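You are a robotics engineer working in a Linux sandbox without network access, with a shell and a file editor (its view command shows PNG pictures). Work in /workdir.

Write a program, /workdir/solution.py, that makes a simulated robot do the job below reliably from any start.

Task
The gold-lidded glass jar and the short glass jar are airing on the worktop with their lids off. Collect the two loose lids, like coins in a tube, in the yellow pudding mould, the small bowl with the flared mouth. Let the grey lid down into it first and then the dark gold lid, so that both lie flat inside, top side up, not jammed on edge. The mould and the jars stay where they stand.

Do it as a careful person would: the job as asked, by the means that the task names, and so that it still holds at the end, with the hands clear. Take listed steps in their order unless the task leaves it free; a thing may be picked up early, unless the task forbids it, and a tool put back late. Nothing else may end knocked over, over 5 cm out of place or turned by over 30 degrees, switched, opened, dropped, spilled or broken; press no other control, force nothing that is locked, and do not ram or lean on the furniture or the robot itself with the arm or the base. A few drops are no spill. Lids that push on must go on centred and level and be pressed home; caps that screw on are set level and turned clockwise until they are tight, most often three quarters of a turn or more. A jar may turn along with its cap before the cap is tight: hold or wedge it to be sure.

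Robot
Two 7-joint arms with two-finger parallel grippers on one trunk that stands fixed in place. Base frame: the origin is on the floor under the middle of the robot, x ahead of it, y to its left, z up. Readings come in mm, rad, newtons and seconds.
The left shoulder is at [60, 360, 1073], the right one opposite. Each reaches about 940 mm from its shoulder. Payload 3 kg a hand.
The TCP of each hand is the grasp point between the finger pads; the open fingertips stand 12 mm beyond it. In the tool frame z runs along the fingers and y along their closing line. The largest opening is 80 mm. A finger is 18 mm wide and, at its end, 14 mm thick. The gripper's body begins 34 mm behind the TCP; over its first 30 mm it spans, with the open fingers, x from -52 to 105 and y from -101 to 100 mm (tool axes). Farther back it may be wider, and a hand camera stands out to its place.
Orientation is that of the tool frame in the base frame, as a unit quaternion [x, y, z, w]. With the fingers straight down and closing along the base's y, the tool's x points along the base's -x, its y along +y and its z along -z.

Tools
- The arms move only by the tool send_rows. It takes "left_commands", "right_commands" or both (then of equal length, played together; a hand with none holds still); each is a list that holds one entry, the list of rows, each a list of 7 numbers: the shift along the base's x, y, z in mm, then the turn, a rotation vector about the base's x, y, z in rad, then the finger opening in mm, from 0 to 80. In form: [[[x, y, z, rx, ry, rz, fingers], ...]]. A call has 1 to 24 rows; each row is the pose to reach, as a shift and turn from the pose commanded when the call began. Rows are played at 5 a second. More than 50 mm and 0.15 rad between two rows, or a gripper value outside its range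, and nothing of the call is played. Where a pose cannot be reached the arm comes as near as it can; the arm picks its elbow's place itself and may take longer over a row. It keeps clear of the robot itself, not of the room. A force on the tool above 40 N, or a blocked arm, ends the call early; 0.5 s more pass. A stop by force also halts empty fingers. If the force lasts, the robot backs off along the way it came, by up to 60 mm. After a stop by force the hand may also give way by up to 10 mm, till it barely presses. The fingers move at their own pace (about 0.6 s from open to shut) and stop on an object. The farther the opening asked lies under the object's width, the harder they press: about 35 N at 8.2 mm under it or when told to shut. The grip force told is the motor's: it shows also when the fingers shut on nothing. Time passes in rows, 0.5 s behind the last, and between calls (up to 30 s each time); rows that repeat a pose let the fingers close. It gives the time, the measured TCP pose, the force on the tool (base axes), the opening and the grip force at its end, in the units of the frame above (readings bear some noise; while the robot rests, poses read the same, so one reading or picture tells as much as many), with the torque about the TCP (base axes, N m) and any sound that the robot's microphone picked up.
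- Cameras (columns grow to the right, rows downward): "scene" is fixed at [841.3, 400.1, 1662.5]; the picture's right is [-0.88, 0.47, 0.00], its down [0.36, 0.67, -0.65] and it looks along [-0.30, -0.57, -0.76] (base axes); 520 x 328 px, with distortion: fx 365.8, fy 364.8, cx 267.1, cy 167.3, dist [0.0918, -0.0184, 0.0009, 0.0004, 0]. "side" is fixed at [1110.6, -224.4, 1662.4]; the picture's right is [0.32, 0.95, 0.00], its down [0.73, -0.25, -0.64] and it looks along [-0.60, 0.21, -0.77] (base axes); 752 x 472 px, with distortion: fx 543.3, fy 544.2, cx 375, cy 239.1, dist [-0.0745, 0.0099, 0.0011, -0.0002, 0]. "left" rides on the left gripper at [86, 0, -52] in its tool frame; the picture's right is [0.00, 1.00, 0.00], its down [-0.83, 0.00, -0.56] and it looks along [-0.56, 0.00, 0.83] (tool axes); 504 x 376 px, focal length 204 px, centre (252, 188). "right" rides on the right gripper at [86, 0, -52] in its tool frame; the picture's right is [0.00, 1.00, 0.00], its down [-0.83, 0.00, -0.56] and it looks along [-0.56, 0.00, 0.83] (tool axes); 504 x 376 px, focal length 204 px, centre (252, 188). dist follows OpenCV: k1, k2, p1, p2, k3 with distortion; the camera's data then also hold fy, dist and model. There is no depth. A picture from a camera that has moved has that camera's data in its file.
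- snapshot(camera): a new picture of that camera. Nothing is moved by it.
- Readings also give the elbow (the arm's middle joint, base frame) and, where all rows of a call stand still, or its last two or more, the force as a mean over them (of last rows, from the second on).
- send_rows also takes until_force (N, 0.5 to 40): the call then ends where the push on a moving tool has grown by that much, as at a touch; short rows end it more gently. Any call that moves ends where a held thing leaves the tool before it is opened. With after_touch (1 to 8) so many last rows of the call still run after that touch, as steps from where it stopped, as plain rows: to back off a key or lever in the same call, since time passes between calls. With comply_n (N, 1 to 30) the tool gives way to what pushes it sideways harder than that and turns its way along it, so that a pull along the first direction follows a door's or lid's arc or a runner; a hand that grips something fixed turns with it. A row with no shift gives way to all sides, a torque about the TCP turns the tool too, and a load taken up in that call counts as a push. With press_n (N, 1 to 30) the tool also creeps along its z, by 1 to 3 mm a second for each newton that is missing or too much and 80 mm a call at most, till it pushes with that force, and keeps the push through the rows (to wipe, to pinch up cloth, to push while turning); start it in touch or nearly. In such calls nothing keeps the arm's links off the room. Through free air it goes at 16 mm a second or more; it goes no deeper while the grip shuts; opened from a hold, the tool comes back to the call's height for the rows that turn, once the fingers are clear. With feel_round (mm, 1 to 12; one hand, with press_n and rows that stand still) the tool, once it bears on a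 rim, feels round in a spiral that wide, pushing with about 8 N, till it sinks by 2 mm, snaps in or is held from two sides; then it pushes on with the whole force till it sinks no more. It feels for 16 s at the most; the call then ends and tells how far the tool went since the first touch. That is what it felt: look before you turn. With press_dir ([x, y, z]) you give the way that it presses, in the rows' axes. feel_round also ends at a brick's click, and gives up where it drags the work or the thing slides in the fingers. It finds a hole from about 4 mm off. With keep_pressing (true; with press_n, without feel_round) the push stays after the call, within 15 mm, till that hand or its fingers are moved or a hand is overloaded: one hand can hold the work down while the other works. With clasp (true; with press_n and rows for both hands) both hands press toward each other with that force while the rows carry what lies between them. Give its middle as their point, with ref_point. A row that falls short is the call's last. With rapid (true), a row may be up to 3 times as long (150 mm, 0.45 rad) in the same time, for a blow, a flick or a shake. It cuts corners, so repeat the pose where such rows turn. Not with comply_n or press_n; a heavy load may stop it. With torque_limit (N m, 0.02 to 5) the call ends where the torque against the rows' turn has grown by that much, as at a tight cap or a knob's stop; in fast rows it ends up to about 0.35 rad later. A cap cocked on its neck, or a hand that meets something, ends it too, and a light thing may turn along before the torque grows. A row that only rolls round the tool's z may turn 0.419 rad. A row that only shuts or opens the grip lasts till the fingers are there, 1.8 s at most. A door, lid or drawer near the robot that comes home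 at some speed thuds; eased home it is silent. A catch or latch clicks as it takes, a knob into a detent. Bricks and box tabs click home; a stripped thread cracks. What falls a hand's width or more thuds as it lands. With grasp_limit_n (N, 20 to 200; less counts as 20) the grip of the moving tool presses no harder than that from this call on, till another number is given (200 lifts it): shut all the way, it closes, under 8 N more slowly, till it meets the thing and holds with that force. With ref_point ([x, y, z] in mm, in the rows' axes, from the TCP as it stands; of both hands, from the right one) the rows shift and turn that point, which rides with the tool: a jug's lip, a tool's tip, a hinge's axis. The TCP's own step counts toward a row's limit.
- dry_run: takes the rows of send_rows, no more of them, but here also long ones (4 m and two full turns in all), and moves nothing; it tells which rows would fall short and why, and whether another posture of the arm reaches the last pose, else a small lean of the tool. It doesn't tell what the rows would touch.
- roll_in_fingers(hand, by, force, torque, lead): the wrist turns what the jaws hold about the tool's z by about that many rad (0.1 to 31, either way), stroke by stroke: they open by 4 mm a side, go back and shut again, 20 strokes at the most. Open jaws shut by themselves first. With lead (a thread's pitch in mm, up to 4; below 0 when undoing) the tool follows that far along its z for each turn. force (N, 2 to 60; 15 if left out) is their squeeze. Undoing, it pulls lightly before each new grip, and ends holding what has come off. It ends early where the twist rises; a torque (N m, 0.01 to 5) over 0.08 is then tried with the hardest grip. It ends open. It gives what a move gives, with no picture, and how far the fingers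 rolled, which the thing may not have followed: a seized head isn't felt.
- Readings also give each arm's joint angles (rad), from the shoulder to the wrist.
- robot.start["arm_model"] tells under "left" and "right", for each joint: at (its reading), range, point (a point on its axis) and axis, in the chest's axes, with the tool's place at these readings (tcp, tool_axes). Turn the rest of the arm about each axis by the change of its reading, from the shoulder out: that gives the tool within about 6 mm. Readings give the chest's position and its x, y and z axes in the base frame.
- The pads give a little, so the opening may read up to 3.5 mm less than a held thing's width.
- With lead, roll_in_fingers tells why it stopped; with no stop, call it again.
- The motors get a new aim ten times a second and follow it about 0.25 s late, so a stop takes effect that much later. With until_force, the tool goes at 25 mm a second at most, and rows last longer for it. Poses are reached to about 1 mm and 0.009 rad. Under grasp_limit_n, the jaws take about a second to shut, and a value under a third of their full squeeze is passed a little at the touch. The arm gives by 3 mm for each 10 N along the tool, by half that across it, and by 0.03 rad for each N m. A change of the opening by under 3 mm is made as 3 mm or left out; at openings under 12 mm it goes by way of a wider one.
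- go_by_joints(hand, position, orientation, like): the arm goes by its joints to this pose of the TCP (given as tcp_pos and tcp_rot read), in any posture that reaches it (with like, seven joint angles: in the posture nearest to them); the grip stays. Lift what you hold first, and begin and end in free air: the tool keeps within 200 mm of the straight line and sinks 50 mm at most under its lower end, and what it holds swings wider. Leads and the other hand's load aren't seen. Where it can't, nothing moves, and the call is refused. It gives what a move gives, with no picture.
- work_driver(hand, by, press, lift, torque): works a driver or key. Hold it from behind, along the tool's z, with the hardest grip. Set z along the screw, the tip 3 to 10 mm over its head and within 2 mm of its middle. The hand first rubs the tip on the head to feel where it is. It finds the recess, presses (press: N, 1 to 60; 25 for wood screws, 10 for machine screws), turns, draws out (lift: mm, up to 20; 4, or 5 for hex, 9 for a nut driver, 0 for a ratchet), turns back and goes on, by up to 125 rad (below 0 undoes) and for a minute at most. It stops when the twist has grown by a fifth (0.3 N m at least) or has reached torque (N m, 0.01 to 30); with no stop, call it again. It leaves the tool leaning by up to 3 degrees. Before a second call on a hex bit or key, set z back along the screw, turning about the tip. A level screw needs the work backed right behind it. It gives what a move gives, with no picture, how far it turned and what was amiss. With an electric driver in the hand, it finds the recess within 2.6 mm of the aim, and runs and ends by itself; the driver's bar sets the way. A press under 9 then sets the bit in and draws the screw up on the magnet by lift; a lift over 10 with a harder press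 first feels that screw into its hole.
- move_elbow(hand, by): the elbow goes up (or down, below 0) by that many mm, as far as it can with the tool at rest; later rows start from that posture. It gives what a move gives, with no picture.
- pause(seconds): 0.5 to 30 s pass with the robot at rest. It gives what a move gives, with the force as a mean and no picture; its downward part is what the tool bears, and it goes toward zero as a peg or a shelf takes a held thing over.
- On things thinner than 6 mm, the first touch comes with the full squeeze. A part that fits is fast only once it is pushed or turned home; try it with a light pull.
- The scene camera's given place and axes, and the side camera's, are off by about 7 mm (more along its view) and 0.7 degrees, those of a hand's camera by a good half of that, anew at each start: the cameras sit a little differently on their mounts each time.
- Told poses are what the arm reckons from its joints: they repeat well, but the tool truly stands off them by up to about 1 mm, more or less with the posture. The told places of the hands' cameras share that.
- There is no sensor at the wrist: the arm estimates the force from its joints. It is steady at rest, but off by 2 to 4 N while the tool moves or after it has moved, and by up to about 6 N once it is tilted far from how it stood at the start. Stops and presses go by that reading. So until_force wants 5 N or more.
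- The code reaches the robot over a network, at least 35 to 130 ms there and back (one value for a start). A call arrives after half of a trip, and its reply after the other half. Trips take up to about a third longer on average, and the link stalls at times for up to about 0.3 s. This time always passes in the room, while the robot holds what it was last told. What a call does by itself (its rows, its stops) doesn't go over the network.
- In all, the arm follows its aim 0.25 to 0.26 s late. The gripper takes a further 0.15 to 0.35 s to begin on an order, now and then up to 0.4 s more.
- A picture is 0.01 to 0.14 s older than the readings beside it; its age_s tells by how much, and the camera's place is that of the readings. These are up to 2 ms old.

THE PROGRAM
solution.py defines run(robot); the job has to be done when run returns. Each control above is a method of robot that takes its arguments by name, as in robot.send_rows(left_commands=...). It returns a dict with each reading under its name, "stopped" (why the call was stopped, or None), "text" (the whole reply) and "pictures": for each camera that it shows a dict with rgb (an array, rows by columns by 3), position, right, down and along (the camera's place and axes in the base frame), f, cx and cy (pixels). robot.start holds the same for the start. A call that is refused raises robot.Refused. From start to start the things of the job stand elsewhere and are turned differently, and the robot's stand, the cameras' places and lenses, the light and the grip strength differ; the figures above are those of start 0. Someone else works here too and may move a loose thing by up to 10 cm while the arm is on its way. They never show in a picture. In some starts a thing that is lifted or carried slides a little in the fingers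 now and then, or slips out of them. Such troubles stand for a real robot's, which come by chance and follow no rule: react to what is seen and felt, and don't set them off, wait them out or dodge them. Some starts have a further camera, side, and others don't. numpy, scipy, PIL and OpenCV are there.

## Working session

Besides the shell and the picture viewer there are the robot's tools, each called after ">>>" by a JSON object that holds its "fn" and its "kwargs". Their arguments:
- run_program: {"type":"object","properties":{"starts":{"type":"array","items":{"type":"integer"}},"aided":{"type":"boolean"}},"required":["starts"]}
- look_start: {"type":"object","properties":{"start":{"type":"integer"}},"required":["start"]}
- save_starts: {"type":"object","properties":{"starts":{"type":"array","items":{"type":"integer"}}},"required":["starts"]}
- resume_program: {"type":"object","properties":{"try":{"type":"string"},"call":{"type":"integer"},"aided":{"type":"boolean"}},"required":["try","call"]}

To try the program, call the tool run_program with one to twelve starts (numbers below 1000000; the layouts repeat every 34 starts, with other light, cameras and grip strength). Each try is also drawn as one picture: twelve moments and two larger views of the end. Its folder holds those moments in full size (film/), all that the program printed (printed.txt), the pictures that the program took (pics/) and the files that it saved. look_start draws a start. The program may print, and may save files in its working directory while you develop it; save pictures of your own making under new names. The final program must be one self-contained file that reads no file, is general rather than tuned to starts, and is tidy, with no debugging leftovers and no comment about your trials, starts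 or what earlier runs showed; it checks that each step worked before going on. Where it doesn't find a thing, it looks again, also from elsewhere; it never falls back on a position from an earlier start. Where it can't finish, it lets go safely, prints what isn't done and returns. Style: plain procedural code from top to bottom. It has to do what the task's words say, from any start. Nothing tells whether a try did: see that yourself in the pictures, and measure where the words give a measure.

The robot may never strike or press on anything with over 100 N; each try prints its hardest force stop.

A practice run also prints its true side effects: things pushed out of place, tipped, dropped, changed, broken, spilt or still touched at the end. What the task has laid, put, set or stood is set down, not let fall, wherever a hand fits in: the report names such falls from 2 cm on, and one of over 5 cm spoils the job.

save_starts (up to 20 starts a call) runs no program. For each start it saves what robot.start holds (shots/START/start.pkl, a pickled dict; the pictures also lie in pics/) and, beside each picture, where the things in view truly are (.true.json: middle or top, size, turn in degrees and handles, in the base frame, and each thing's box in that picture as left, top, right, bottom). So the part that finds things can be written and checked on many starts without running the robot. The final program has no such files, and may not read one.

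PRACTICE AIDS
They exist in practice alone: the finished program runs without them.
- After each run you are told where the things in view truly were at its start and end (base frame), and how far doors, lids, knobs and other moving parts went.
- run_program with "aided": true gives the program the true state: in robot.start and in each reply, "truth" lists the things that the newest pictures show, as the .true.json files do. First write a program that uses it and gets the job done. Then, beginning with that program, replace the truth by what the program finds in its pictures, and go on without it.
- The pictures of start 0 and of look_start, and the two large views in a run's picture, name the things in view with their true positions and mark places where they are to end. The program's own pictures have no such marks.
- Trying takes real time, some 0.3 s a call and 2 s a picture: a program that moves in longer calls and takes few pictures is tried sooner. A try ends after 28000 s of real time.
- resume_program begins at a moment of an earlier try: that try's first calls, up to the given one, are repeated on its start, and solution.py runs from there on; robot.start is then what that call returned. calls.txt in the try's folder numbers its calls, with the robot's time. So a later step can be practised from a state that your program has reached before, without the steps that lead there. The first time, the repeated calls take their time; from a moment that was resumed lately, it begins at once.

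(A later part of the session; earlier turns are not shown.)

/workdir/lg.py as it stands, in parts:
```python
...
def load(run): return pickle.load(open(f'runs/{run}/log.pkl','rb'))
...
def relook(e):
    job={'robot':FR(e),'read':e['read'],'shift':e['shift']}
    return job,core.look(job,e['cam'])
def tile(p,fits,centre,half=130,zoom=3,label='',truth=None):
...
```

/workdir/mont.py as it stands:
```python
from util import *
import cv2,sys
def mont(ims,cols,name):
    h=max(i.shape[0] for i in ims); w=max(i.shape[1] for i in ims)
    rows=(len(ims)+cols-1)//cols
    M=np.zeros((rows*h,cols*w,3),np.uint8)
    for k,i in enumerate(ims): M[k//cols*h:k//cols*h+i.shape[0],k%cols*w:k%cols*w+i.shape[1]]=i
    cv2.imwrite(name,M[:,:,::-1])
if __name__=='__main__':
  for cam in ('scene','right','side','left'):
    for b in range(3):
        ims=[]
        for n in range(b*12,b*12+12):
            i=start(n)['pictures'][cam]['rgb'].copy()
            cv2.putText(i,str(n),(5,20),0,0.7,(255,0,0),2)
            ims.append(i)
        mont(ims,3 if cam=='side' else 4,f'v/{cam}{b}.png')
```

>>> {"fn": "run_program", "kwargs": {"starts": [110,121,125,134,135,136,137,138], "aided": true}}

```text
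start 110: the program ran to its end; ended at 130 s after 96 calls; force stops 0; side effects: none; picture: runs/012_start110/film.png
truly, at the start (base frame, mm): jar lid middle [710.0, 150.0, 906.0], turned -90.0 degrees; flan mould top [677.0, 18.0, 904.0], turned 126.0 degrees; jar lid middle [710.0, -160.0, 906.0], turned -90.0 degrees; pudding mould middle [677.0, 18.0, 930.0], turned 126.0 degrees; slice of bread middle [924.0, -280.0, 924.0]; slice of bread middle [924.0, -156.0, 924.0]; wooden board middle [925.0, -220.0, 909.0], turned -90.0 degrees; teaspoon middle [835.0, -460.0, 907.0], turned -88.0 degrees
truly, at the end (base frame, mm): jar lid middle [675.0, 19.0, 910.0], turned -71.0 degrees; flan mould top [676.0, 20.0, 904.0], turned 125.0 degrees; jar lid middle [692.0, -60.0, 928.0], turned -90.0 degrees
truly, parts that move: top left kitchen bench drawer slides from 0 (shut) to 635 (open) mm: 0 at the start, 0 to 0 on the way, 0 at the end
DROP grey 53 ([710.0, 150.0, 906.0], 0) ([677.0, 18.0, 930.0], 0)
DROP gold 82 ([692.0, -60.0, 928.0], 47) ([676.0, 20.0, 930.0], 0)
Not done: the gold lid couldn't be brought into the mould. Still to be laid in the mould: gold.

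start 121: the program ran to its end; ended at 107 s after 84 calls; force stops 0; side effects: none; picture: runs/012_start121/film.png
truly, at the start (base frame, mm): jar lid middle [810.0, 150.0, 906.0], turned -90.0 degrees; flan mould top [863.0, 37.0, 904.0], turned 1.0 degrees; jar lid middle [810.0, -160.0, 906.0], turned -90.0 degrees
truly, at the end (base frame, mm): jar lid middle [843.0, 106.0, 934.0], turned 172.0 degrees; flan mould top [863.0, 37.0, 904.0], turned 1.0 degrees; jar lid middle [810.0, -160.0, 906.0], turned -90.0 degrees
truly, parts that move: top left kitchen bench drawer slides from 0 (shut) to 635 (open) mm: 0 at the start, 0 to 0 on the way, 0 at the end; second left kitchen bench drawer slides from 0 (shut) to 635 (open) mm: 0 at the start, 0 to 0 on the way, 0 at the end
DROP grey 78 ([818.0, 164.0, 906.0], 180) ([863.0, 37.0, 930.0], 0)
STOP 31.7 stopped in row 5 (left hand): the held thing left the tool; the comman
STOP 44.1 stopped in row 5 (left hand): the held thing left the tool; the comman
Not done: the grey lid couldn't be brought into the mould. Still to be laid in the mould: grey and gold.

start 125: the program ran to its end; ended at 133 s after 88 calls; force stops 0; side effects: none; picture: runs/012_start125/film.png
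truly, at the start (base frame, mm): jar lid middle [810.0, 150.0, 906.0], turned -90.0 degrees; flan mould top [847.0, 16.0, 904.0], turned 171.0 degrees; jar lid middle [810.0, -160.0, 906.0], turned -90.0 degrees
truly, at the end (base frame, mm): jar lid middle [845.0, 14.0, 910.0], turned 146.0 degrees; flan mould top [847.0, 15.0, 904.0], turned 171.0 degrees; jar lid middle [846.0, 16.0, 922.0], turned -153.0 degrees
truly, parts that move: top left kitchen bench drawer slides from 0 (shut) to 635 (open) mm: 0 at the start, 0 to 0 on the way, 0 at the end; second left kitchen bench drawer slides from 0 (shut) to 635 (open) mm: 0 at the start, 0 to 0 on the way, 0 at the end
DROP grey 60 ([810.0, 150.0, 906.0], 0) ([847.0, 16.0, 930.0], 0)
DROP gold 59 ([810.0, -160.0, 906.0], 0) ([847.0, 16.0, 930.0], 0)

start 134: the program ran to its end; ended at 115 s after 82 calls; force stops 0; side effects: none; picture: runs/012_start134/film.png
truly, at the start (base frame, mm): jar lid middle [810.0, 150.0, 906.0], turned -90.0 degrees; flan mould top [863.0, 26.0, 904.0], turned 7.0 degrees; jar lid middle [810.0, -160.0, 906.0], turned -90.0 degrees
truly, at the end (base frame, mm): jar lid middle [862.0, 22.0, 910.0], turned -51.0 degrees; flan mould top [864.0, 21.0, 904.0], turned 8.0 degrees; jar lid middle [863.0, 22.0, 922.0], turned -126.0 degrees
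truly, parts that move: top left kitchen bench drawer slides from 0 (shut) to 635 (open) mm: 0 at the start, 0 to 0 on the way, 0 at the end; second left kitchen bench drawer slides from 0 (shut) to 635 (open) mm: 0 at the start, 0 to 0 on the way, 0 at the end
DROP grey 83 ([834.0, 101.0, 906.0], 0) ([864.0, 22.0, 930.0], 0)
DROP gold 89 ([851.0, -102.0, 906.0], 180) ([864.0, 22.0, 930.0], 0)

start 135: the program ran to its end; ended at 119 s after 101 calls; force stops 0; side effects: none; picture: runs/012_start135/film.png
truly, at the start (base frame, mm): jar lid middle [710.0, 200.0, 906.0], turned -90.0 degrees; flan mould top [644.0, 29.0, 904.0], turned -84.0 degrees; jar lid middle [710.0, -110.0, 906.0], turned -90.0 degrees; pudding mould middle [644.0, 29.0, 930.0], turned -84.0 degrees
truly, at the end (base frame, mm): jar lid middle [643.0, 28.0, 910.0], turned 180.0 degrees; flan mould top [644.0, 29.0, 904.0], turned -84.0 degrees; jar lid middle [684.0, -33.0, 933.0], turned -133.0 degrees
truly, parts that move: top left kitchen bench drawer slides from 0 (shut) to 635 (open) mm: 0 at the start, 0 to 0 on the way, 0 at the end; second left kitchen bench drawer slides from 0 (shut) to 635 (open) mm: 0 at the start, 0 to 0 on the way, 0 at the end
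DROP grey 56 ([710.0, 200.0, 906.0], 0) ([644.0, 29.0, 930.0], 0)
DROP gold 84 ([684.0, -33.0, 933.0], 72) ([644.0, 29.0, 930.0], 0)
Not done: the gold lid couldn't be brought into the mould. Still to be laid in the mould: gold.

start 136: the program ran to its end; ended at 135 s after 87 calls; force stops 0; side effects: none; picture: runs/012_start136/film.png
truly, at the start (base frame, mm): jar lid middle [760.0, 100.0, 906.0], turned -90.0 degrees; flan mould top [781.0, -76.0, 904.0], turned -7.0 degrees; jar lid middle [760.0, -210.0, 906.0], turned -90.0 degrees; pudding mould middle [781.0, -76.0, 930.0], turned -7.0 degrees
truly, at the end (base frame, mm): jar lid middle [780.0, -77.0, 910.0], turned 123.0 degrees; flan mould top [781.0, -75.0, 904.0], turned -7.0 degrees; jar lid middle [780.0, -71.0, 922.0], turned -135.0 degrees
truly, parts that move: top left kitchen bench drawer slides from 0 (shut) to 635 (open) mm: 0 at the start, 0 to 0 on the way, 0 at the end; second left kitchen bench drawer slides from 0 (shut) to 635 (open) mm: 0 at the start, 0 to 0 on the way, 0 at the end
DROP grey 61 ([760.0, 100.0, 906.0], 0) ([781.0, -76.0, 930.0], 0)
DROP gold 59 ([760.0, -210.0, 906.0], 0) ([782.0, -75.0, 930.0], 0)

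start 137: the program ran to its end; ended at 136 s after 88 calls; force stops 0; side effects: none; picture: runs/012_start137/film.png
truly, at the start (base frame, mm): jar lid middle [810.0, 150.0, 906.0], turned -90.0 degrees; flan mould top [801.0, 34.0, 904.0], turned -98.0 degrees; jar lid middle [810.0, -160.0, 906.0], turned -90.0 degrees; pudding mould middle [801.0, 34.0, 930.0], turned -98.0 degrees
truly, at the end (base frame, mm): jar lid middle [800.0, 33.0, 910.0], turned 159.0 degrees; flan mould top [801.0, 34.0, 904.0], turned -98.0 degrees; jar lid middle [799.0, 34.0, 922.0], turned -141.0 degrees
truly, parts that move: top left kitchen bench drawer slides from 0 (shut) to 635 (open) mm: 0 at the start, 0 to 0 on the way, 0 at the end; second left kitchen bench drawer slides from 0 (shut) to 635 (open) mm: 0 at the start, 0 to 0 on the way, 0 at the end; kitchen scale tare button slides from 0 (shut) to 2 (open) mm: -0 at the start, -0 to -0 on the way, -0 at the end
DROP grey 63 ([810.0, 150.0, 906.0], 0) ([801.0, 34.0, 930.0], 0)
DROP gold 82 ([810.0, -160.0, 906.0], 0) ([801.0, 34.0, 930.0], 0)

start 138: the program ran to its end; ended at 37 s after 38 calls; force stops 0; side effects: none; picture: runs/012_start138/film.png
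truly, at the start (base frame, mm): jar lid middle [810.0, 100.0, 906.0], turned -90.0 degrees; flan mould top [737.0, -43.0, 904.0], turned -179.0 degrees; jar lid middle [810.0, -210.0, 906.0], turned -90.0 degrees; pudding mould middle [737.0, -43.0, 930.0], turned -179.0 degrees
truly, at the end (base frame, mm): jar lid middle [760.0, 24.0, 934.0], turned -76.0 degrees; flan mould top [737.0, -43.0, 904.0], turned -179.0 degrees; jar lid middle [810.0, -210.0, 906.0], turned -90.0 degrees
truly, parts that move: top left kitchen bench drawer slides from 0 (shut) to 635 (open) mm: 0 at the start, 0 to 0 on the way, 0 at the end; second left kitchen bench drawer slides from 0 (shut) to 635 (open) mm: 0 at the start, 0 to 0 on the way, 0 at the end
DROP grey 86 ([760.0, 24.0, 934.0], 70) ([737.0, -43.0, 930.0], 0)
Not done: the grey lid can't be found on the worktop. Still to be laid in the mould: grey and gold.
```

```bash
cd /workdir && grep -v "#fit" runs/012_start121/trace.txt | sed -n 22,52p | cut -c1-165; cat > t12.py <<'EOF'
from lg import *
ims=[]
for run,n in (('012_start121','grey'),('012_start110','gold'),('012_start135','gold'),('012_start138','grey'),('010_start106','grey')):
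    k=0;seen=set()
    for i,e in enumerate(load(run)):
        T=e['truth']
        if e['by'] in('inspect','hover_over') and e['thing']==n and n in T and 20<T[n][1]<160 and e['by'] not in seen:
            job,p=relook(e); seen.add(e['by']); m=np.array(T['mould'][0]); c=np.array(T[n][0])
            ims.append(tile(p,[],c,half=75,zoom=2,label=f"{run[9:]} {e['by'][:5]} d{np.linalg.norm((c-m)[:2]):.0f} z{c[2]} t{T[n][1]}"))
mont(ims,4,'v/a.png')
EOF
python3 t12.py
```

```text
  #look 6 left glance gold=[810.0, -160.0, 906.0]/0 grey=[818.0, 164.0, 906.0]/180 mould=[863.0, 37.0, 930.0]/0
plan [816.5 163.3 906. ] [864.5  36.4 930. ] ('left', -22, 22.5)
  #send 22.9 left [816.8, 163.5, 995.6] [-22.  22.] gap 79.9 0.1 F [-0.6, 0.2, 0.4]  
  #look 7 left hover_over gold=[810.0, -160.0, 906.0]/0 grey=[818.0, 164.0, 906.0]/180 mould=[863.0, 37.0, 930.0]/0
even grey 0.21
  #send 24.2 left [818.2, 164.2, 984.6] [-22.  22.] gap 79.9 0.0 F [-1.3, 1.2, 1.7]  
  #send 25.6 left [817.7, 163.1, 940.2] [-22.  23.] gap 79.9 0.2 F [-0.2, -0.1, 2.4]  
  #send 27.8 left [818.1, 164.3, 916.8] [-22.  23.] gap 79.9 0.1 F [-0.8, 0.2, 2.4]  
  #send 30.0 left [818.1, 164.2, 916.8] [-22.  23.] gap 68.9 23.2 F [-0.9, 0.2, 2.4]  
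  #send 31.7 left [817.9, 164.1, 994.2] [-22.  23.] gap 34.0 0.2 F [-1.4, 1.1, 0.3] stopped in row 5 (left hand): the held thing left the tool; the commanded pose is
  #send 33.5 left [828.9, 50.1, 1083.1] [-22.  16.] gap 79.7 0.0 F [0.4, 1.0, 1.5]  
  #look 8 left inspect 
lie grey absent
  #look 9 left glance 
plan [816.9 164.6 906. ] [864.2  36.5 930. ] ('left', -22, 22.5)
  #send 35.8 left [817.4, 164.5, 995.7] [-22.  23.] gap 79.7 0.0 F [-1.1, 0.8, 2.2]  
  #look 10 left hover_over 
even grey 0.24
  #send 37.0 left [817.6, 165.2, 984.8] [-22.  23.] gap 79.7 0.0 F [-1.9, 0.1, 2.7]  
  #send 38.5 left [819.1, 164.4, 940.6] [-22.  23.] gap 79.7 0.0 F [-0.7, 0.4, 1.9]  
  #send 40.8 left [818.9, 164.2, 915.5] [-22.  23.] gap 79.7 0.0 F [-0.5, 0.4, 2.2]  
  #send 42.6 left [819.0, 164.3, 915.5] [-22.  23.] gap 67.7 23.4 F [-0.4, 0.3, 2.2]  
  #send 44.1 left [818.5, 165.4, 994.9] [-22.  23.] gap 43.6 0.0 F [-2.2, -0.5, 1.2] stopped in row 5 (left hand): the held thing left the tool; the commanded pose i
  #send 45.8 left [828.8, 49.9, 1083.7] [-22.  16.] gap 79.9 0.0 F [-0.6, 0.7, 1.2]  
  #look 11 left inspect 
lie grey absent
  #look 12 left glance 
plan [817.8 164.3 906. ] [864.6  36.7 930. ] ('left', -22, 22.5)
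  #send 48.1 left [817.6, 164.6, 995.3] [-22.  23.] gap 79.9 0.0 F [-0.4, 0.3, -0.4]  
  #look 13 left hover_over 
even grey 0.24
```

View /workdir/v/a.png

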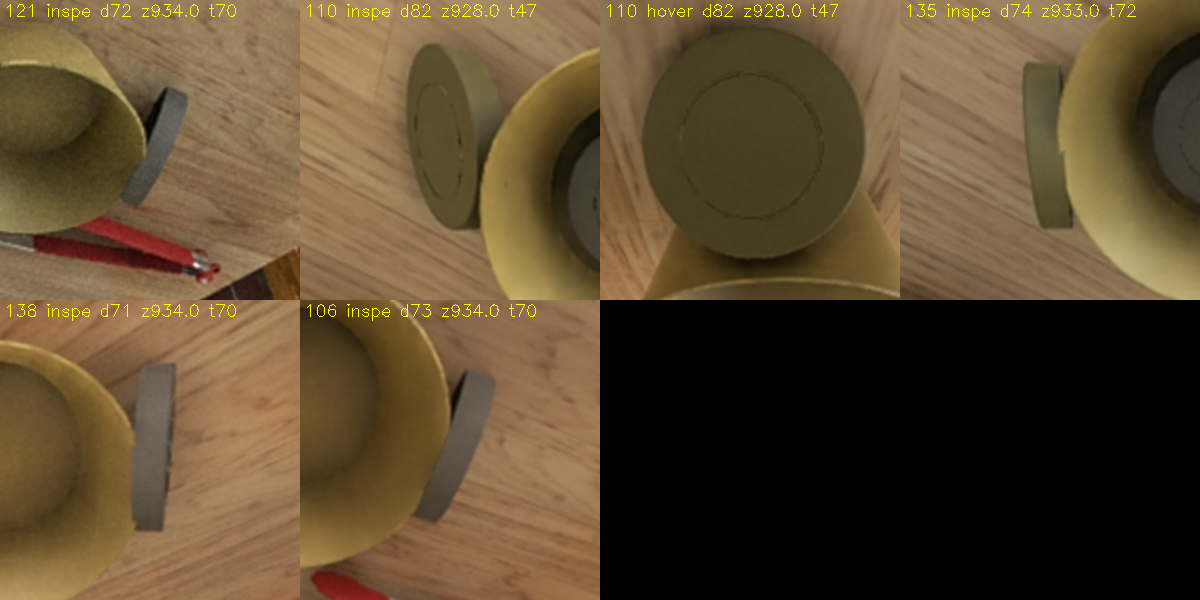

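```bash
cd /workdir && ls && wc -l core.py && cat core.py
```

```text
core.py
core_v1.py
core_v2.py
core_v3.py
core_v4.py
cs.py
dbg.py
drop.py
ev1.py
exphead.py
fcal.py
lg.py
mont.py
mr.py
pics
runs
shim.py
shots
sm.py
solution.py
start0
t1.py
t10.py
t11.py
t12.py
t2.py
t3.py
t4.py
t5.py
t6.py
t7.py
t8.pkl
t8.py
t9.py
util.py
v
vis.py
671 core.py
"""Let the grey lid and then the dark gold lid down flat into the yellow pudding mould.

Each lid is taken by its sides, centred over the mould by the hand's camera, lowered as far as the
fingers fit and let go. A look into the mould then tells whether to go on, to try again or to stop.

Lengths are in mm and angles in degrees. A hand's pose is its TCP position, a yaw (where the
fingers head, about the base's z) and a tilt about the closing line (fingertips leaning that way).
"""
import cv2
import numpy as np
from scipy.ndimage import map_coordinates
from scipy.spatial.transform import Rotation
from scipy.special import expit

UP = np.array([0.0, 0.0, 1.0])
FINGERS_DOWN = Rotation.from_quat([0, 1, 0, 0])

WORKTOP = 900.0
TRAVEL = WORKTOP + 95                              # TCP height at which a held lid clears the mould
MEETING = np.array([660.0, 0.0, WORKTOP + 210])    # where a lid passes from hand to hand
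SHAPES = {"mould": (45.3, 59.8, 60.0),             # foot radius, top radius, height
          "grey": (34.3, 34.3, 12.0),
          "gold": (32.5, 32.5, 12.0)}
STACKED = {"grey": 16.0, "gold": 28.0}             # height of a lid's top when it lies in the mould

SHOULDERS = {"left": np.array([60.0, 360.0, 1073.0]), "right": np.array([60.0, -360.0, 1073.0])}
OTHER = {"left": "right", "right": "left"}
LONGEST_STRETCH = 713.0                            # from shoulder to wrist
MOST_SLANT = 10.0                                  # of a carried lid, to gain reach
SURVEY = [("left", (700, 80)), ("left", (700, 300)), ("right", (700, -80)), ("right", (700, -300))]
ATTEMPTS = 7


# ---------------------------------------------------------------- shapes

def circle(centre, radius, axis=UP):
    first = np.cross([0.0, 1.0, 0.0], axis)
    first /= np.linalg.norm(first)
    angles = np.linspace(0, 2 * np.pi, 72, endpoint=False)[:, None]
    return centre + radius * (np.cos(angles) * first + np.sin(angles) * np.cross(axis, first))


def solid(shape, centre, axis=UP):
    """The foot and top circles of a shape."""
    foot, top, height = shape
    return np.vstack([circle(centre - axis * height / 2, foot, axis), circle(centre + axis * height / 2, top, axis)])


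def grid(xs, ys, zs):
    return np.stack(np.meshgrid(xs, ys, zs), -1).reshape(-1, 3).astype(float)


def above(place):
    return np.array([*place[:2], TRAVEL])


def facing(yaw, tilt):
    return Rotation.from_euler("ZY", [yaw, -tilt], degrees=True) * FINGERS_DOWN


def lean(axis):
    return np.degrees(np.arctan2(np.linalg.norm(axis[:2]), axis[2]))


def finger_points(gap):
    """The outer faces of the cranked fingers, in the tool frame."""
    behind = np.arange(-12, 35, 1.5)
    thickness = np.interp(behind, [-12, 6, 24], [14, 15, 26.5])
    width = np.interp(behind, [-12, -9, 34], [7, 9, 11])
    return np.vstack([np.c_[across * width, side * (gap / 2 + thickness), -behind]
                      for side in (-1, 1) for across in (-1, 0, 1)])


def body_points():
    """The undersides of the gripper's body, the block on its back and the camera, in the tool frame."""
    along = np.linspace(-101, 101, 41)
    narrow = np.linspace(-20, 20, 5)
    return np.vstack([grid(np.linspace(-22, 22, 9), along, [-34]), grid([-26, 26], along, [-46]),
                      grid([-32, 32], along, [-70]), grid(np.linspace(-53, -28, 7), narrow, [-45]),
                      grid([-53], narrow, [-55, -65]), grid([72], narrow, [-60]),
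                      grid([80], narrow, [-54]), grid([90], narrow, [-48]), grid([106], narrow, [-68])])


# ---------------------------------------------------------------- pictures

def project(picture, points):
    offset = np.asarray(points, float) - picture["position"]
    depth = np.maximum(offset @ picture["along"], 1.0)
    x, y = offset @ picture["right"] / depth, offset @ picture["down"] / depth
    if picture.get("dist") is not None:
        k1, k2, p1, p2, k3 = picture["dist"]
        r = np.minimum(x * x + y * y, 1.5)
        radial = 1 + k1 * r + k2 * r ** 2 + k3 * r ** 3
        x, y = (x * radial + 2 * p1 * x * y + p2 * (r + 2 * x * x),
                y * radial + 2 * p2 * x * y + p1 * (r + 2 * y * y))
    return np.stack([picture["cx"] - 0.5 + picture["f"] * x,
                     picture["cy"] - 0.5 + picture.get("fy", picture["f"]) * y], -1)


def sample(image, pixels):
    return map_coordinates(image, [pixels[..., 1], pixels[..., 0]], order=1, cval=0.0)


def with_colours(picture):
    """Add how much each pixel looks like each thing, judged against the worktop's wood.

    The tones are logarithms: of green over red, of blue over green, and of the brightness.
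    """
    logs = np.log(cv2.GaussianBlur(picture["rgb"].astype(np.float32), (0, 0), 0.8) + 6)
    tones = np.dstack([logs[..., 1] - logs[..., 0], logs[..., 2] - logs[..., 1], logs[..., 1]])
    pixels = project(picture, grid(np.arange(620, 1000, 5), np.arange(-450, 400, 5), [WORKTOP]))
    spots = np.stack([sample(tones[..., k], pixels) for k in range(3)], 1)
    wood = np.array([-0.21, -0.32, 4.8])
    for width in (0.13, 0.06):
        green, blue, light = (spots - wood).T
        plain = (abs(green - 0.55 * blue) < width) & (abs(blue) < 0.14) & (abs(light) < 0.7)
        if plain.sum() > 50:
            wood = np.median(spots[plain], 0)
    green, blue, light = np.moveaxis(tones - wood, -1, 0)
    yellow = expit((green - 0.55 * blue - 0.10) / 0.015) * expit(-blue / 0.02)
    return dict(picture, tones=(green, blue, light), mould=yellow,
                gold=yellow * expit((green - 0.04) / 0.012) * expit((0.25 - light) / 0.05),
                grey=(expit((green - 0.075) / 0.015) * expit((blue - 0.04) / 0.02)
                      * expit((0.33 - blue) / 0.03) * expit((0.3 - light) / 0.05)),
                wood=expit((0.07 - green) / 0.015) * (1 - yellow),
                seen=np.ones(green.shape, np.float32))


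def silhouette(picture, points):
    mask = np.zeros_like(picture["seen"])
    hull = cv2.convexHull(np.clip(project(picture, points), -3000, 3000).round().astype(np.int32))
    return cv2.fillConvexPoly(mask, hull, 1.0)


def hide(picture, points):
    """The picture without the part that the hull of these points covers."""
    return dict(picture, seen=picture["seen"] * (1 - cv2.dilate(silhouette(picture, points), np.ones((5, 5)))))


def camera_shift(picture, position, turn, gap):
    """How far a hand's camera sits off its told place (tool axes), from the edges of the black pads."""
    light = np.log(cv2.GaussianBlur(picture["rgb"].mean(2).astype(np.float32), (0, 0), 0.8) + 20)
    sides = np.array([-1, 1]) * (gap / 2 + 8.6)
    edges = np.vstack([grid([10.1], sides, np.linspace(-3.3, 7.7, 12)),
                       grid(np.linspace(-4.9, 8.1, 12), sides, [-5.3])])
    outward = np.sign(edges[:, 1:2]) * [0, 0.8, 0]
    shift = np.zeros(3)
    for step, count in ((1.0, 11), (0.25, 5), (0.1, 3)):
        steps = np.arange(-count, count + 1) * step
        shifts = shift + grid(steps, steps, steps)
        white, black = (sample(light, project(picture, position + (points - shifts[:, None]) @ turn.as_matrix().T))
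                        for points in (edges + outward, edges - outward))
        shift = shifts[(white - black).mean(1).argmax()]
    return shift


def candidates(picture, name):
    """Up to two places on the worktop that show a disc of the thing's size and colour."""
    step, (_, radius, height) = 4.0, SHAPES[name]
    x, y = np.meshgrid(np.arange(400, 1120, step), np.arange(-600, 600, step), indexing="ij")
    pixels = project(picture, np.dstack([x, y, np.full(x.shape, WORKTOP + height)]))
    seen = sample(picture["seen"], pixels)
    distance = np.hypot(*np.meshgrid(*[np.arange(-20, 21) * step] * 2))

    def ring_mean(colour, inner, outer):
        kernel = ((distance >= inner) & (distance <= outer)).astype(np.float32)
        share, total = (cv2.filter2D(layer, -1, kernel / kernel.sum(), borderType=cv2.BORDER_CONSTANT)
                        for layer in (seen, seen * sample(picture[colour], pixels)))
        return total / np.maximum(share, 0.35)

    if name == "mould":
        score = ring_mean(name, 44, radius - 2) * (1 - ring_mean(name, radius + 2, radius + 14))
    else:
        score = ring_mean(name, 0, radius - 2) * ring_mean("wood", radius + 4, radius + 20) ** 2
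    score[x > 1020] = 0
    found = []
    while len(found) < 2 and score.max() > 0.6:
        best = np.unravel_index(score.argmax(), score.shape)
        found.append(np.array([x[best], y[best], WORKTOP + height / 2]))
        score[np.hypot(x - x[best], y - y[best]) < radius] = 0
    return found


def outline(corners, nudged):
    """Even steps round the hull of the corners: their places, outward normals and shifts under each nudge."""
    hull = cv2.convexHull(corners.astype(np.float32), returnPoints=False)[:, 0]
    hull = np.append(hull, hull[0])
    lengths = np.append(0, np.cumsum(np.linalg.norm(np.diff(corners[hull], axis=0), axis=1)))
    sides, shares = np.divmod(np.interp((np.arange(90) + 0.5) / 90 * lengths[-1], lengths, np.arange(len(hull))), 1)
    starts, ends, shares = hull[sides.astype(int)], hull[sides.astype(int) + 1], shares[:, None]
    places, *moved = (points[starts] * (1 - shares) + points[ends] * shares for points in [corners] + nudged)
    normals = (corners[ends] - corners[starts]) @ [[0, -1], [1, 0]]
    normals /= np.linalg.norm(normals, axis=1, keepdims=True) + 1e-9
    normals *= np.sign(np.sum(normals * (places - places.mean(0)), 1))[:, None]
    return places, normals, np.sum((np.array(moved) - places) * normals, 2).T


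def nearest_edges(picture, colour, places, normals, span):
    """How far out from each place the colour ends, how clear that edge is, and whether the place is in view."""
    steps = np.arange(-span, span + 0.01, 0.25)

    def profile(image, shift):
        return sample(image, places[:, None] + normals[:, None] * (steps + shift)[:, None])

    in_view = profile(picture["seen"], -2) * profile(picture["seen"], 2) > 0.99
    contrast = np.sqrt(sum((weight * (profile(tone, 1) - profile(tone, -1))) ** 2
                           for weight, tone in zip((4.0, 2.0, 0.5), picture["tones"])))
    contrast *= in_view * (0.1 + np.clip(profile(picture[colour], -2.5) - profile(picture[colour], 2.5), 0, 1))
    best = (contrast * np.exp(-0.5 * (steps / span) ** 2)).argmax(1)
    peak = contrast[np.arange(len(best)), best]
    crest = np.clip(contrast - 0.6 * peak[:, None], 0, None) * (abs(steps - steps[best][:, None]) <= 1.5)
    visible = in_view[:, len(steps) // 2]
    return crest @ steps / (crest.sum(1) + 1e-9), visible * np.clip((peak - 0.04) / 0.08, 0, 1), visible


def fit_outline(picture, colour, shape, centre, axis=UP, yaw=0.0, slack=(30, 30, 0.01, 0.01, 0.01)):
    """Move a shape's outline onto the edges in a picture; tell what share of it is visible and agrees.

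    slack is how far the shape may be off: along x, y, z and about x, y of a frame turned by yaw.
    """
    frame = Rotation.from_euler("z", yaw, degrees=True)

    def placed(change):
        turn = Rotation.from_rotvec(frame.apply([*change[3:], 0]), degrees=True)
        return centre + frame.apply(change[:3]), turn.apply(axis)

    change, slack = np.zeros(5), np.array(slack, float)
    scale = picture["f"] / np.linalg.norm(centre - picture["position"])
    for reach in (12, 7, 4, 2.5, 2.5):
        corners, *nudged = (project(picture, solid(shape, *placed(change + nudge)))
                            for nudge in [0, *0.1 * np.eye(5)])
        places, normals, shifts = outline(corners, nudged)
        span = max(reach * scale, 2.0)
        misses, weights, visible = nearest_edges(picture, colour, places, normals, span)
        slopes, update = shifts / 0.1, np.zeros(5)
        for tolerance in np.geomspace(span, max(span / 5, 0.7), 6):
            trust = weights / (1 + ((misses - slopes @ update) / tolerance) ** 2) ** 2 / 8
            update = np.linalg.solve((slopes.T * trust) @ slopes + np.diag(slack ** -2),
                                     (slopes.T * trust) @ misses - change / slack ** 2)
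        change = change + update
    agrees = (weights > 0.3) & (abs(misses - slopes @ update) < max(1.5 * scale, 1.2))
    centre, axis = placed(change)
    return {"centre": centre, "axis": axis, "visible": visible.mean(), "agreeing": agrees.sum() / max(visible.sum(), 1)}


def locate(picture, name, expected=None):
    """The middle of a thing that stands on the worktop, or None if this picture doesn't show it well."""
    for guess in ([] if expected is None else [expected]) + candidates(picture, name):
        fit = fit_outline(picture, name, SHAPES[name], guess)
        if np.linalg.norm(fit["centre"] - guess) > 4:
            fit = fit_outline(picture, name, SHAPES[name], fit["centre"])
        if fit["agreeing"] > (0.55 if guess is expected else 0.4) and fit["visible"] > 0.5:
            return fit["centre"]
    return None


def median_tones(picture, points):
    pixels = project(picture, points)
    seen = sample(picture["seen"], pixels)
    return np.array([np.median(sample(tone, pixels[seen >= 0.99 * seen.max()])) for tone in picture["tones"]])


def border_shade(picture, name, face):
    """How much darker a lid's border is than its middle: its top is even, its hollow side is not."""
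    middle, border = (median_tones(picture, circle(face, radius))[2] for radius in (12, SHAPES[name][0] - 5))
    return middle - border


def lie_in_mould(picture, name, mould):
    """How the lid whose turn it is lies in the mould: "absent", "flat" (and top side up) or "askew"."""
    radius = SHAPES[name][0]
    middle = np.array([*mould[:2], WORKTOP + STACKED[name]])
    picture = dict(picture, seen=picture["seen"] * silhouette(picture, circle(mould + 30 * UP, 55)))
    face, wall = (median_tones(picture, ring) for ring in (circle(middle, 14), circle(mould + 18 * UP, 52)))
    grey_on_top = face[1] - wall[1] > 0.25
    if grey_on_top != (name == "grey"):
        return "absent"
    unlike = sum((weight * (tone - usual)) ** 2 for weight, tone, usual in zip((8, 8, 4), picture["tones"], face))
    fit = fit_outline(dict(picture, face=np.exp(-unlike)), "face", (radius, radius, 0), middle,
                      slack=(15, 15, 6, 15, 15))
    flat = fit["agreeing"] > 0.7 and lean(fit["axis"]) < 9 and border_shade(picture, name, fit["centre"]) < 0.28
    return "flat" if flat else "askew"


# ---------------------------------------------------------------- planning

def bearing(hand, place):
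    x, y = place[:2] - SHOULDERS[hand][:2]
    return np.degrees(np.arctan2(y, x))


def stretch(hand, position, yaw, tilt):
    """The least distance from shoulder to wrist that this pose takes."""
< truncated lines 333-368 >
... """How far the open hand stays from the mould and the worktop when it comes straight down."""
    body = position + facing(yaw, tilt).apply(body_points())
    hand = np.vstack([body, position + facing(yaw, tilt).apply(finger_points(80))])
    beside = np.linalg.norm(hand[:, :2] - mould[:2], axis=1) - 60
    return min(np.maximum(beside, 2 * (hand[:, 2] - WORKTOP - 61)).min(), body[:, 2].min() - WORKTOP - 4)


def release_point(place, yaw, tilt, gap, mould):
    """The lowest TCP place under this one at which the hand, opened to gap, clears the mould's wall and rim."""
    fingers, body = (facing(yaw, tilt).apply(points) for points in (finger_points(gap), body_points()))
    outward = np.linalg.norm(fingers[:, :2] + place[:2] - mould[:2], axis=1)
    over_wall = np.minimum((outward - 38.7) / 0.25, 62) - fingers[:, 2]
    over_rim = (64 - body[:, 2])[np.linalg.norm(body[:, :2] + place[:2] - mould[:2], axis=1) < 65]
    return np.array([*place[:2], WORKTOP + max(over_wall.max(), over_rim.max())])


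def plan_grasp(lid, mould, blocked):
    """The hand, yaw and tilt that take a lid most upright, clear of the mould, and then reach the mould."""
    plans = []
    for hand in SHOULDERS:
        needed = least_tilt(hand, mould)
        for tilt in np.arange(max(needed - MOST_SLANT, -30), 31, 2.5):
            grasp = grasp_point(lid, tilt)
            for swing in np.arange(-90, 91, 7.5):
                yaw = bearing(hand, lid) + swing
                longest = max(stretch(hand, place, yaw, tilt) for place in (grasp, above(lid)))
                room = room_to_grasp(grasp, yaw, tilt, mould) if longest < LONGEST_STRETCH else 0
                if room >= 3:
                    cost = (abs(tilt) + 4 * max(needed - tilt, 0) + 0.08 * abs(swing) + 0.01 * longest
                            + max(20 - room, 0) + 10 * max(7 - room, 0)
                            + 15 * sum(abs(yaw - other) < 25 for other in blocked))
                    plans.append((cost, hand, yaw, tilt))
    return min(plans)[1:] if plans else None


# ---------------------------------------------------------------- moving

def tool_pose(job, hand):
    return np.array(job["read"][hand + "_tcp_pos"]), Rotation.from_quat(job["read"][hand + "_tcp_rot"])


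def opening(job, hand):
    return job["read"][hand + "_finger_gap"]


def grips(job, hand):
    return job["read"][hand + "_gripper_force"] > 5 and opening(job, hand) > 5


def holds(job, hand, name):
    return grips(job, hand) and -4.5 < opening(job, hand) - 2 * SHAPES[name][0] < 3


def send(job, hand, rows, **options):
    try:
        job["read"] = job["robot"].send_rows(**{hand + "_commands": [np.array(rows).tolist()]}, **options)
    except job["robot"].Refused:
        return False
    return not job["read"]["stopped"]


def move(job, hand, position, turn=None, pace=40.0, **options):
    """Go straight to a pose, by pace mm a row, with the fingers as they are. True if the hand got there."""
    while True:
        start, first_turn = tool_pose(job, hand)
        swing = np.zeros(3) if turn is None else (turn * first_turn.inv()).as_rotvec()
        count = int(max(np.linalg.norm(position - start) / pace, np.linalg.norm(swing) / 0.12)) + 1
        rows = [[*(position - start) * share, *swing * share, job["gap"][hand]]
                for share in np.arange(1, min(count, 22) + 1) / count]
        if not send(job, hand, rows + rows[-1:], **options):
            return False
        if np.linalg.norm(tool_pose(job, hand)[0] - start - rows[-1][:3]) > 4:
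            return False
        if count <= 22:
            return True


def feel_to(job, hand, position):
    """Go slowly and stop at a touch. True if the hand got to within 3 mm of the place."""
    move(job, hand, position, pace=4, until_force=8)
    return np.linalg.norm(tool_pose(job, hand)[0] - position) < 3


def set_fingers(job, hand, gap):
    job["gap"][hand] = gap
    send(job, hand, [[0, 0, 0, 0, 0, 0, gap]] * 4)


def rise(job, hand):
    position = tool_pose(job, hand)[0]
    if position[2] < TRAVEL - 3:
        move(job, hand, above(position), pace=20)


def park(job, hand):
    """Take a hand up and back in front of its shoulder."""
    place = SHOULDERS[hand] + [400, 0, 130]
    if np.linalg.norm(tool_pose(job, hand)[0] - place) > 20:
        rise(job, hand)
        move(job, hand, place, FINGERS_DOWN)


def use(job, hand):
    """Make this empty hand the working one, with the other out of its way. It opens on its next move."""
    park(job, OTHER[hand])
    rise(job, hand)
    job["hand"], job["gap"][hand] = hand, 80


# ---------------------------------------------------------------- looking

def look(job, camera):
    """A new picture; that of a hand comes with its camera's place corrected and its own fingers hidden."""
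    picture = with_colours(job["robot"].snapshot(camera=camera)["pictures"][camera])
    if camera not in SHOULDERS:
        return picture
    position, turn = tool_pose(job, camera)
    picture["position"] = picture["position"] + turn.apply(job["shift"][camera])
    half = opening(job, camera) / 2
    parts = [grid([-22, 22], [-101, 101], [-34, -50])]
    for side in (-1, 1):
        root = grid([-10, 10], side * np.array([half, half + 15]), [-6])
        parts.append(np.vstack([root, grid([-9, 9], side * np.array([half, half + 15]), [12])]))
        parts.append(np.vstack([root, grid([-11, 11], side * np.array([half + 8, half + 28]), [-24, -34])]))
    for part in parts:
        picture = hide(picture, position + turn.apply(part))
    return picture


def spot(job, picture, name):
    return locate(picture if name == "mould" else hide(picture, solid(SHAPES["mould"], job["mould"])), name)


def glance(job, name):
    """Look for a thing on the worktop with the working hand's camera and the fixed ones."""
    for camera in [job["hand"]] + job["fixed cameras"]:
        centre = spot(job, look(job, camera), name)
        if centre is not None:
            return centre
    return None


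def find(job, name):
    """Look for a thing from where the hands are, and then from several places over the worktop."""
    centre = glance(job, name)
    for hand, place in SURVEY:
        if centre is None:
            use(job, hand)
            move(job, hand, *viewpoint(hand, np.array(place)))
            centre = glance(job, name)
    return centre


def inspect(job, hand, name):
    """Look down into the mould, note where it stands, and tell how a lid lies in it; None without a view."""
    for _ in range(3):
        expected = find(job, "mould") if job["mould"] is None else job["mould"]
        if expected is None:
            return None
        use(job, hand)
        arrived = move(job, hand, *viewpoint(hand, expected))
        picture = look(job, hand)
        job["mould"] = locate(picture, "mould", expected)
        if arrived and job["mould"] is not None and np.linalg.norm(job["mould"] - expected) < 30:
            return lie_in_mould(picture, name, job["mould"])
    return None


# ---------------------------------------------------------------- the job

def hover_over(job, name, lid):
    """Bring an open hand over a lid and measure it from there. Gives the grip to take, or None."""
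    for _ in range(4):
        plan = plan_grasp(lid, job["mould"], job["blocked"])
        if plan is None:
            return None
        hand, yaw, tilt = plan
        use(job, hand)
        if not move(job, hand, above(lid), facing(yaw, tilt)):
            job["blocked"].append(yaw)
            continue
        picture = look(job, hand)
        mould = locate(picture, "mould")
        if mould is not None and np.linalg.norm(mould - job["mould"]) > 15:
            job["mould"] = mould
        planned, lid = lid, spot(job, picture, name)
        if lid is None:
            return None
        place = grasp_point(lid, tilt)
        if np.linalg.norm(lid - planned) < 20 and room_to_grasp(place, yaw, tilt, job["mould"]) > 2:
            upright = border_shade(picture, name, lid + 6 * UP) < 0.11
            return {"place": place, "yaw": yaw, "tilt": tilt, "upright": upright}
    return None


def pick(job, name, grip):
    """Take the lid by its sides, draw it out from under the mould's rim and lift it. True if it is held."""
    hand, place, turn = job["hand"], grip["place"], facing(grip["yaw"], grip["tilt"])
    if not (move(job, hand, above(place) - 10 * UP, turn) and move(job, hand, place + 25 * UP, turn, pace=20)
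            and feel_to(job, hand, place)):
        job["blocked"].append(grip["yaw"])
        return False
    set_fingers(job, hand, 0)
    if not holds(job, hand, name):
        set_fingers(job, hand, 80)
        return False
    away = (place - job["mould"]) * [1, 1, 0]
    if np.linalg.norm(away) < 102:
        grip["place"] = place + away * (104 / np.linalg.norm(away) - 1)
        move(job, hand, grip["place"] + 3 * UP, pace=10)
    rise(job, hand)
    return holds(job, hand, name)


def meeting_pose(hand, tilt, back):
    """A hand's pose, back mm short of its grip on a lid that stands on edge between the two hands."""
    side = np.sign(SHOULDERS[hand][1])
    sideways = Rotation.from_euler("xy", [-90 * side, 45 * side], degrees=True)
    return MEETING + sideways.apply(UP) * (over_lid(tilt) + back), sideways * facing(0, tilt)


def turn_over(job, name, grip):
    """Pass an upside-down lid to the other hand, which takes it from its top side. True if that one holds it."""
    giver, taker = job["hand"], OTHER[job["hand"]]
    tilts = {giver: grip["tilt"], taker: np.clip(least_tilt(taker, job["mould"]), 0, 30)}
    if not (move(job, giver, meeting_pose(giver, tilts[giver], 120)[0], facing(0, tilts[giver]))
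            and move(job, giver, *meeting_pose(giver, tilts[giver], 0))):
        return False
    job["gap"][taker] = 80
    if (all(move(job, taker, *meeting_pose(taker, tilts[taker], back)) for back in (120, 20))
            and feel_to(job, taker, meeting_pose(taker, tilts[taker], 0)[0])):
        set_fingers(job, taker, 0)
    keeper = job["hand"] = taker if holds(job, taker, name) else giver
    spare = OTHER[keeper]
    set_fingers(job, spare, 80)
    move(job, spare, *meeting_pose(spare, tilts[spare], 100))
    park(job, spare)
    move(job, keeper, MEETING, facing(bearing(keeper, MEETING), tilts[keeper]))
    if keeper == taker:
        grip.update(place=grasp_point(grip["place"], tilts[taker]), yaw=bearing(taker, grip["place"]), tilt=tilts[taker])
    return holds(job, taker, name)


def centre_over_mould(job, name, grip):
    """Carry the lid over the mould till the camera shows it centred and level. Gives that pose, or None."""
    hand, place = job["hand"], above(job["mould"])
    in_hand = facing(0, grip["tilt"]).inv().apply([-over_lid(grip["tilt"]) * UP, UP])
    for _ in range(5):
        yaw, tilt = bearing(hand, place), max(grip["tilt"], least_tilt(hand, place))
        if tilt > grip["tilt"] + MOST_SLANT + 3:
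            return None
        if not (move(job, hand, place, facing(yaw, tilt)) and holds(job, hand, name)):
            return None
        picture = look(job, hand)
        position, turn = tool_pose(job, hand)
        lid = fit_outline(picture, name, SHAPES[name], position + turn.apply(in_hand[0]), turn.apply(in_hand[1]),
                          yaw, (8, 1, 5, 3, 12))
        mould = locate(hide(picture, solid(SHAPES[name], lid["centre"], lid["axis"])), "mould", job["mould"])
        if mould is None:
            move(job, hand, *viewpoint(hand, job["mould"]))
            mould = glance(job, "mould")
        if mould is None or lean(lid["axis"]) > 20:
            return None
        ahead = facing(yaw, 0).apply([-1, 0, 0])
        job["mould"], place = mould, above(mould - ahead * ((lid["centre"] - position) @ ahead))
        if np.linalg.norm(place - tool_pose(job, hand)[0]) < 3:
            return place, yaw, tilt
    return None


def let_down(job, name, place, yaw, tilt):
    """Take the lid into the mould as deep as the fingers fit and free it. True if it was let go there."""
    hand = job["hand"]
    gap = max(2 * SHAPES[name][0] + 3, opening(job, hand) + 3.2)
    if not (feel_to(job, hand, release_point(place, yaw, tilt, gap, job["mould"])) and holds(job, hand, name)):
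        return False
    set_fingers(job, hand, gap)
    set_fingers(job, hand, gap - 12)    # narrow, so as to leave the light mould untouched on the way out
    return not grips(job, hand)


def put_back(job, grip):
    """Set the held lid down where it was taken from."""
    hand = job["hand"]
    rise(job, hand)
    move(job, hand, above(grip["place"]), facing(grip["yaw"], grip["tilt"]))
    feel_to(job, hand, grip["place"])
    set_fingers(job, hand, 80)


def deliver(job, name, lid):
    """One attempt to bring a lid from the worktop into the mould. It ends with the hands empty."""
    grip = hover_over(job, name, lid)
    if grip is None:
        return False
    pose = (pick(job, name, grip) and (grip["upright"] or turn_over(job, name, grip))
            and centre_over_mould(job, name, grip))
    if pose and let_down(job, name, *pose):
        return True
    if grips(job, job["hand"]):
        put_back(job, grip)
    return False


def collect(job, name):
    """Get a lid into the mould, starting afresh from what is seen after each attempt. Gives the trouble, if any."""
    job["blocked"], set_down = [], False
    for attempt in range(ATTEMPTS + 1):
        lie = inspect(job, job["hand"], name)
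        if lie in (None, "askew"):
            lie = inspect(job, OTHER[job["hand"]], name) or lie
        if lie is None:
            return "the mould can't be seen standing on the worktop"
        if lie == "askew":
            return f"the {name} lid is in the mould, but not flat and top side up"
        if lie == "flat":
            if not set_down:
                print(f"The {name} lid lies flat in the mould, but it fell in and was not let down.")
            return None
        if attempt == ATTEMPTS:
            return f"the {name} lid couldn't be brought into the mould"
        lid = find(job, name)
        if lid is None:
            return f"the {name} lid can't be found on the worktop"
        set_down = deliver(job, name, lid)


def run(robot):
    pictures = robot.start["pictures"]
    job = {"robot": robot, "read": robot.start, "hand": "left", "gap": {"left": 80, "right": 80}, "mould": None,
           "fixed cameras": [camera for camera in pictures if camera not in SHOULDERS]}
    job["shift"] = {hand: camera_shift(pictures[hand], *tool_pose(job, hand), opening(job, hand)) for hand in SHOULDERS}
    waiting = ["grey", "gold"]
    while waiting:
        trouble = collect(job, waiting[0])
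        if trouble:
            print(f"Not done: {trouble}. Still to be laid in the mould: {' and '.join(waiting)}.")
            break
        waiting.pop(0)
    else:
        print("Done: the gold lid lies flat on the grey lid in the mould.")
    for hand in SHOULDERS:
        park(job, hand)
```

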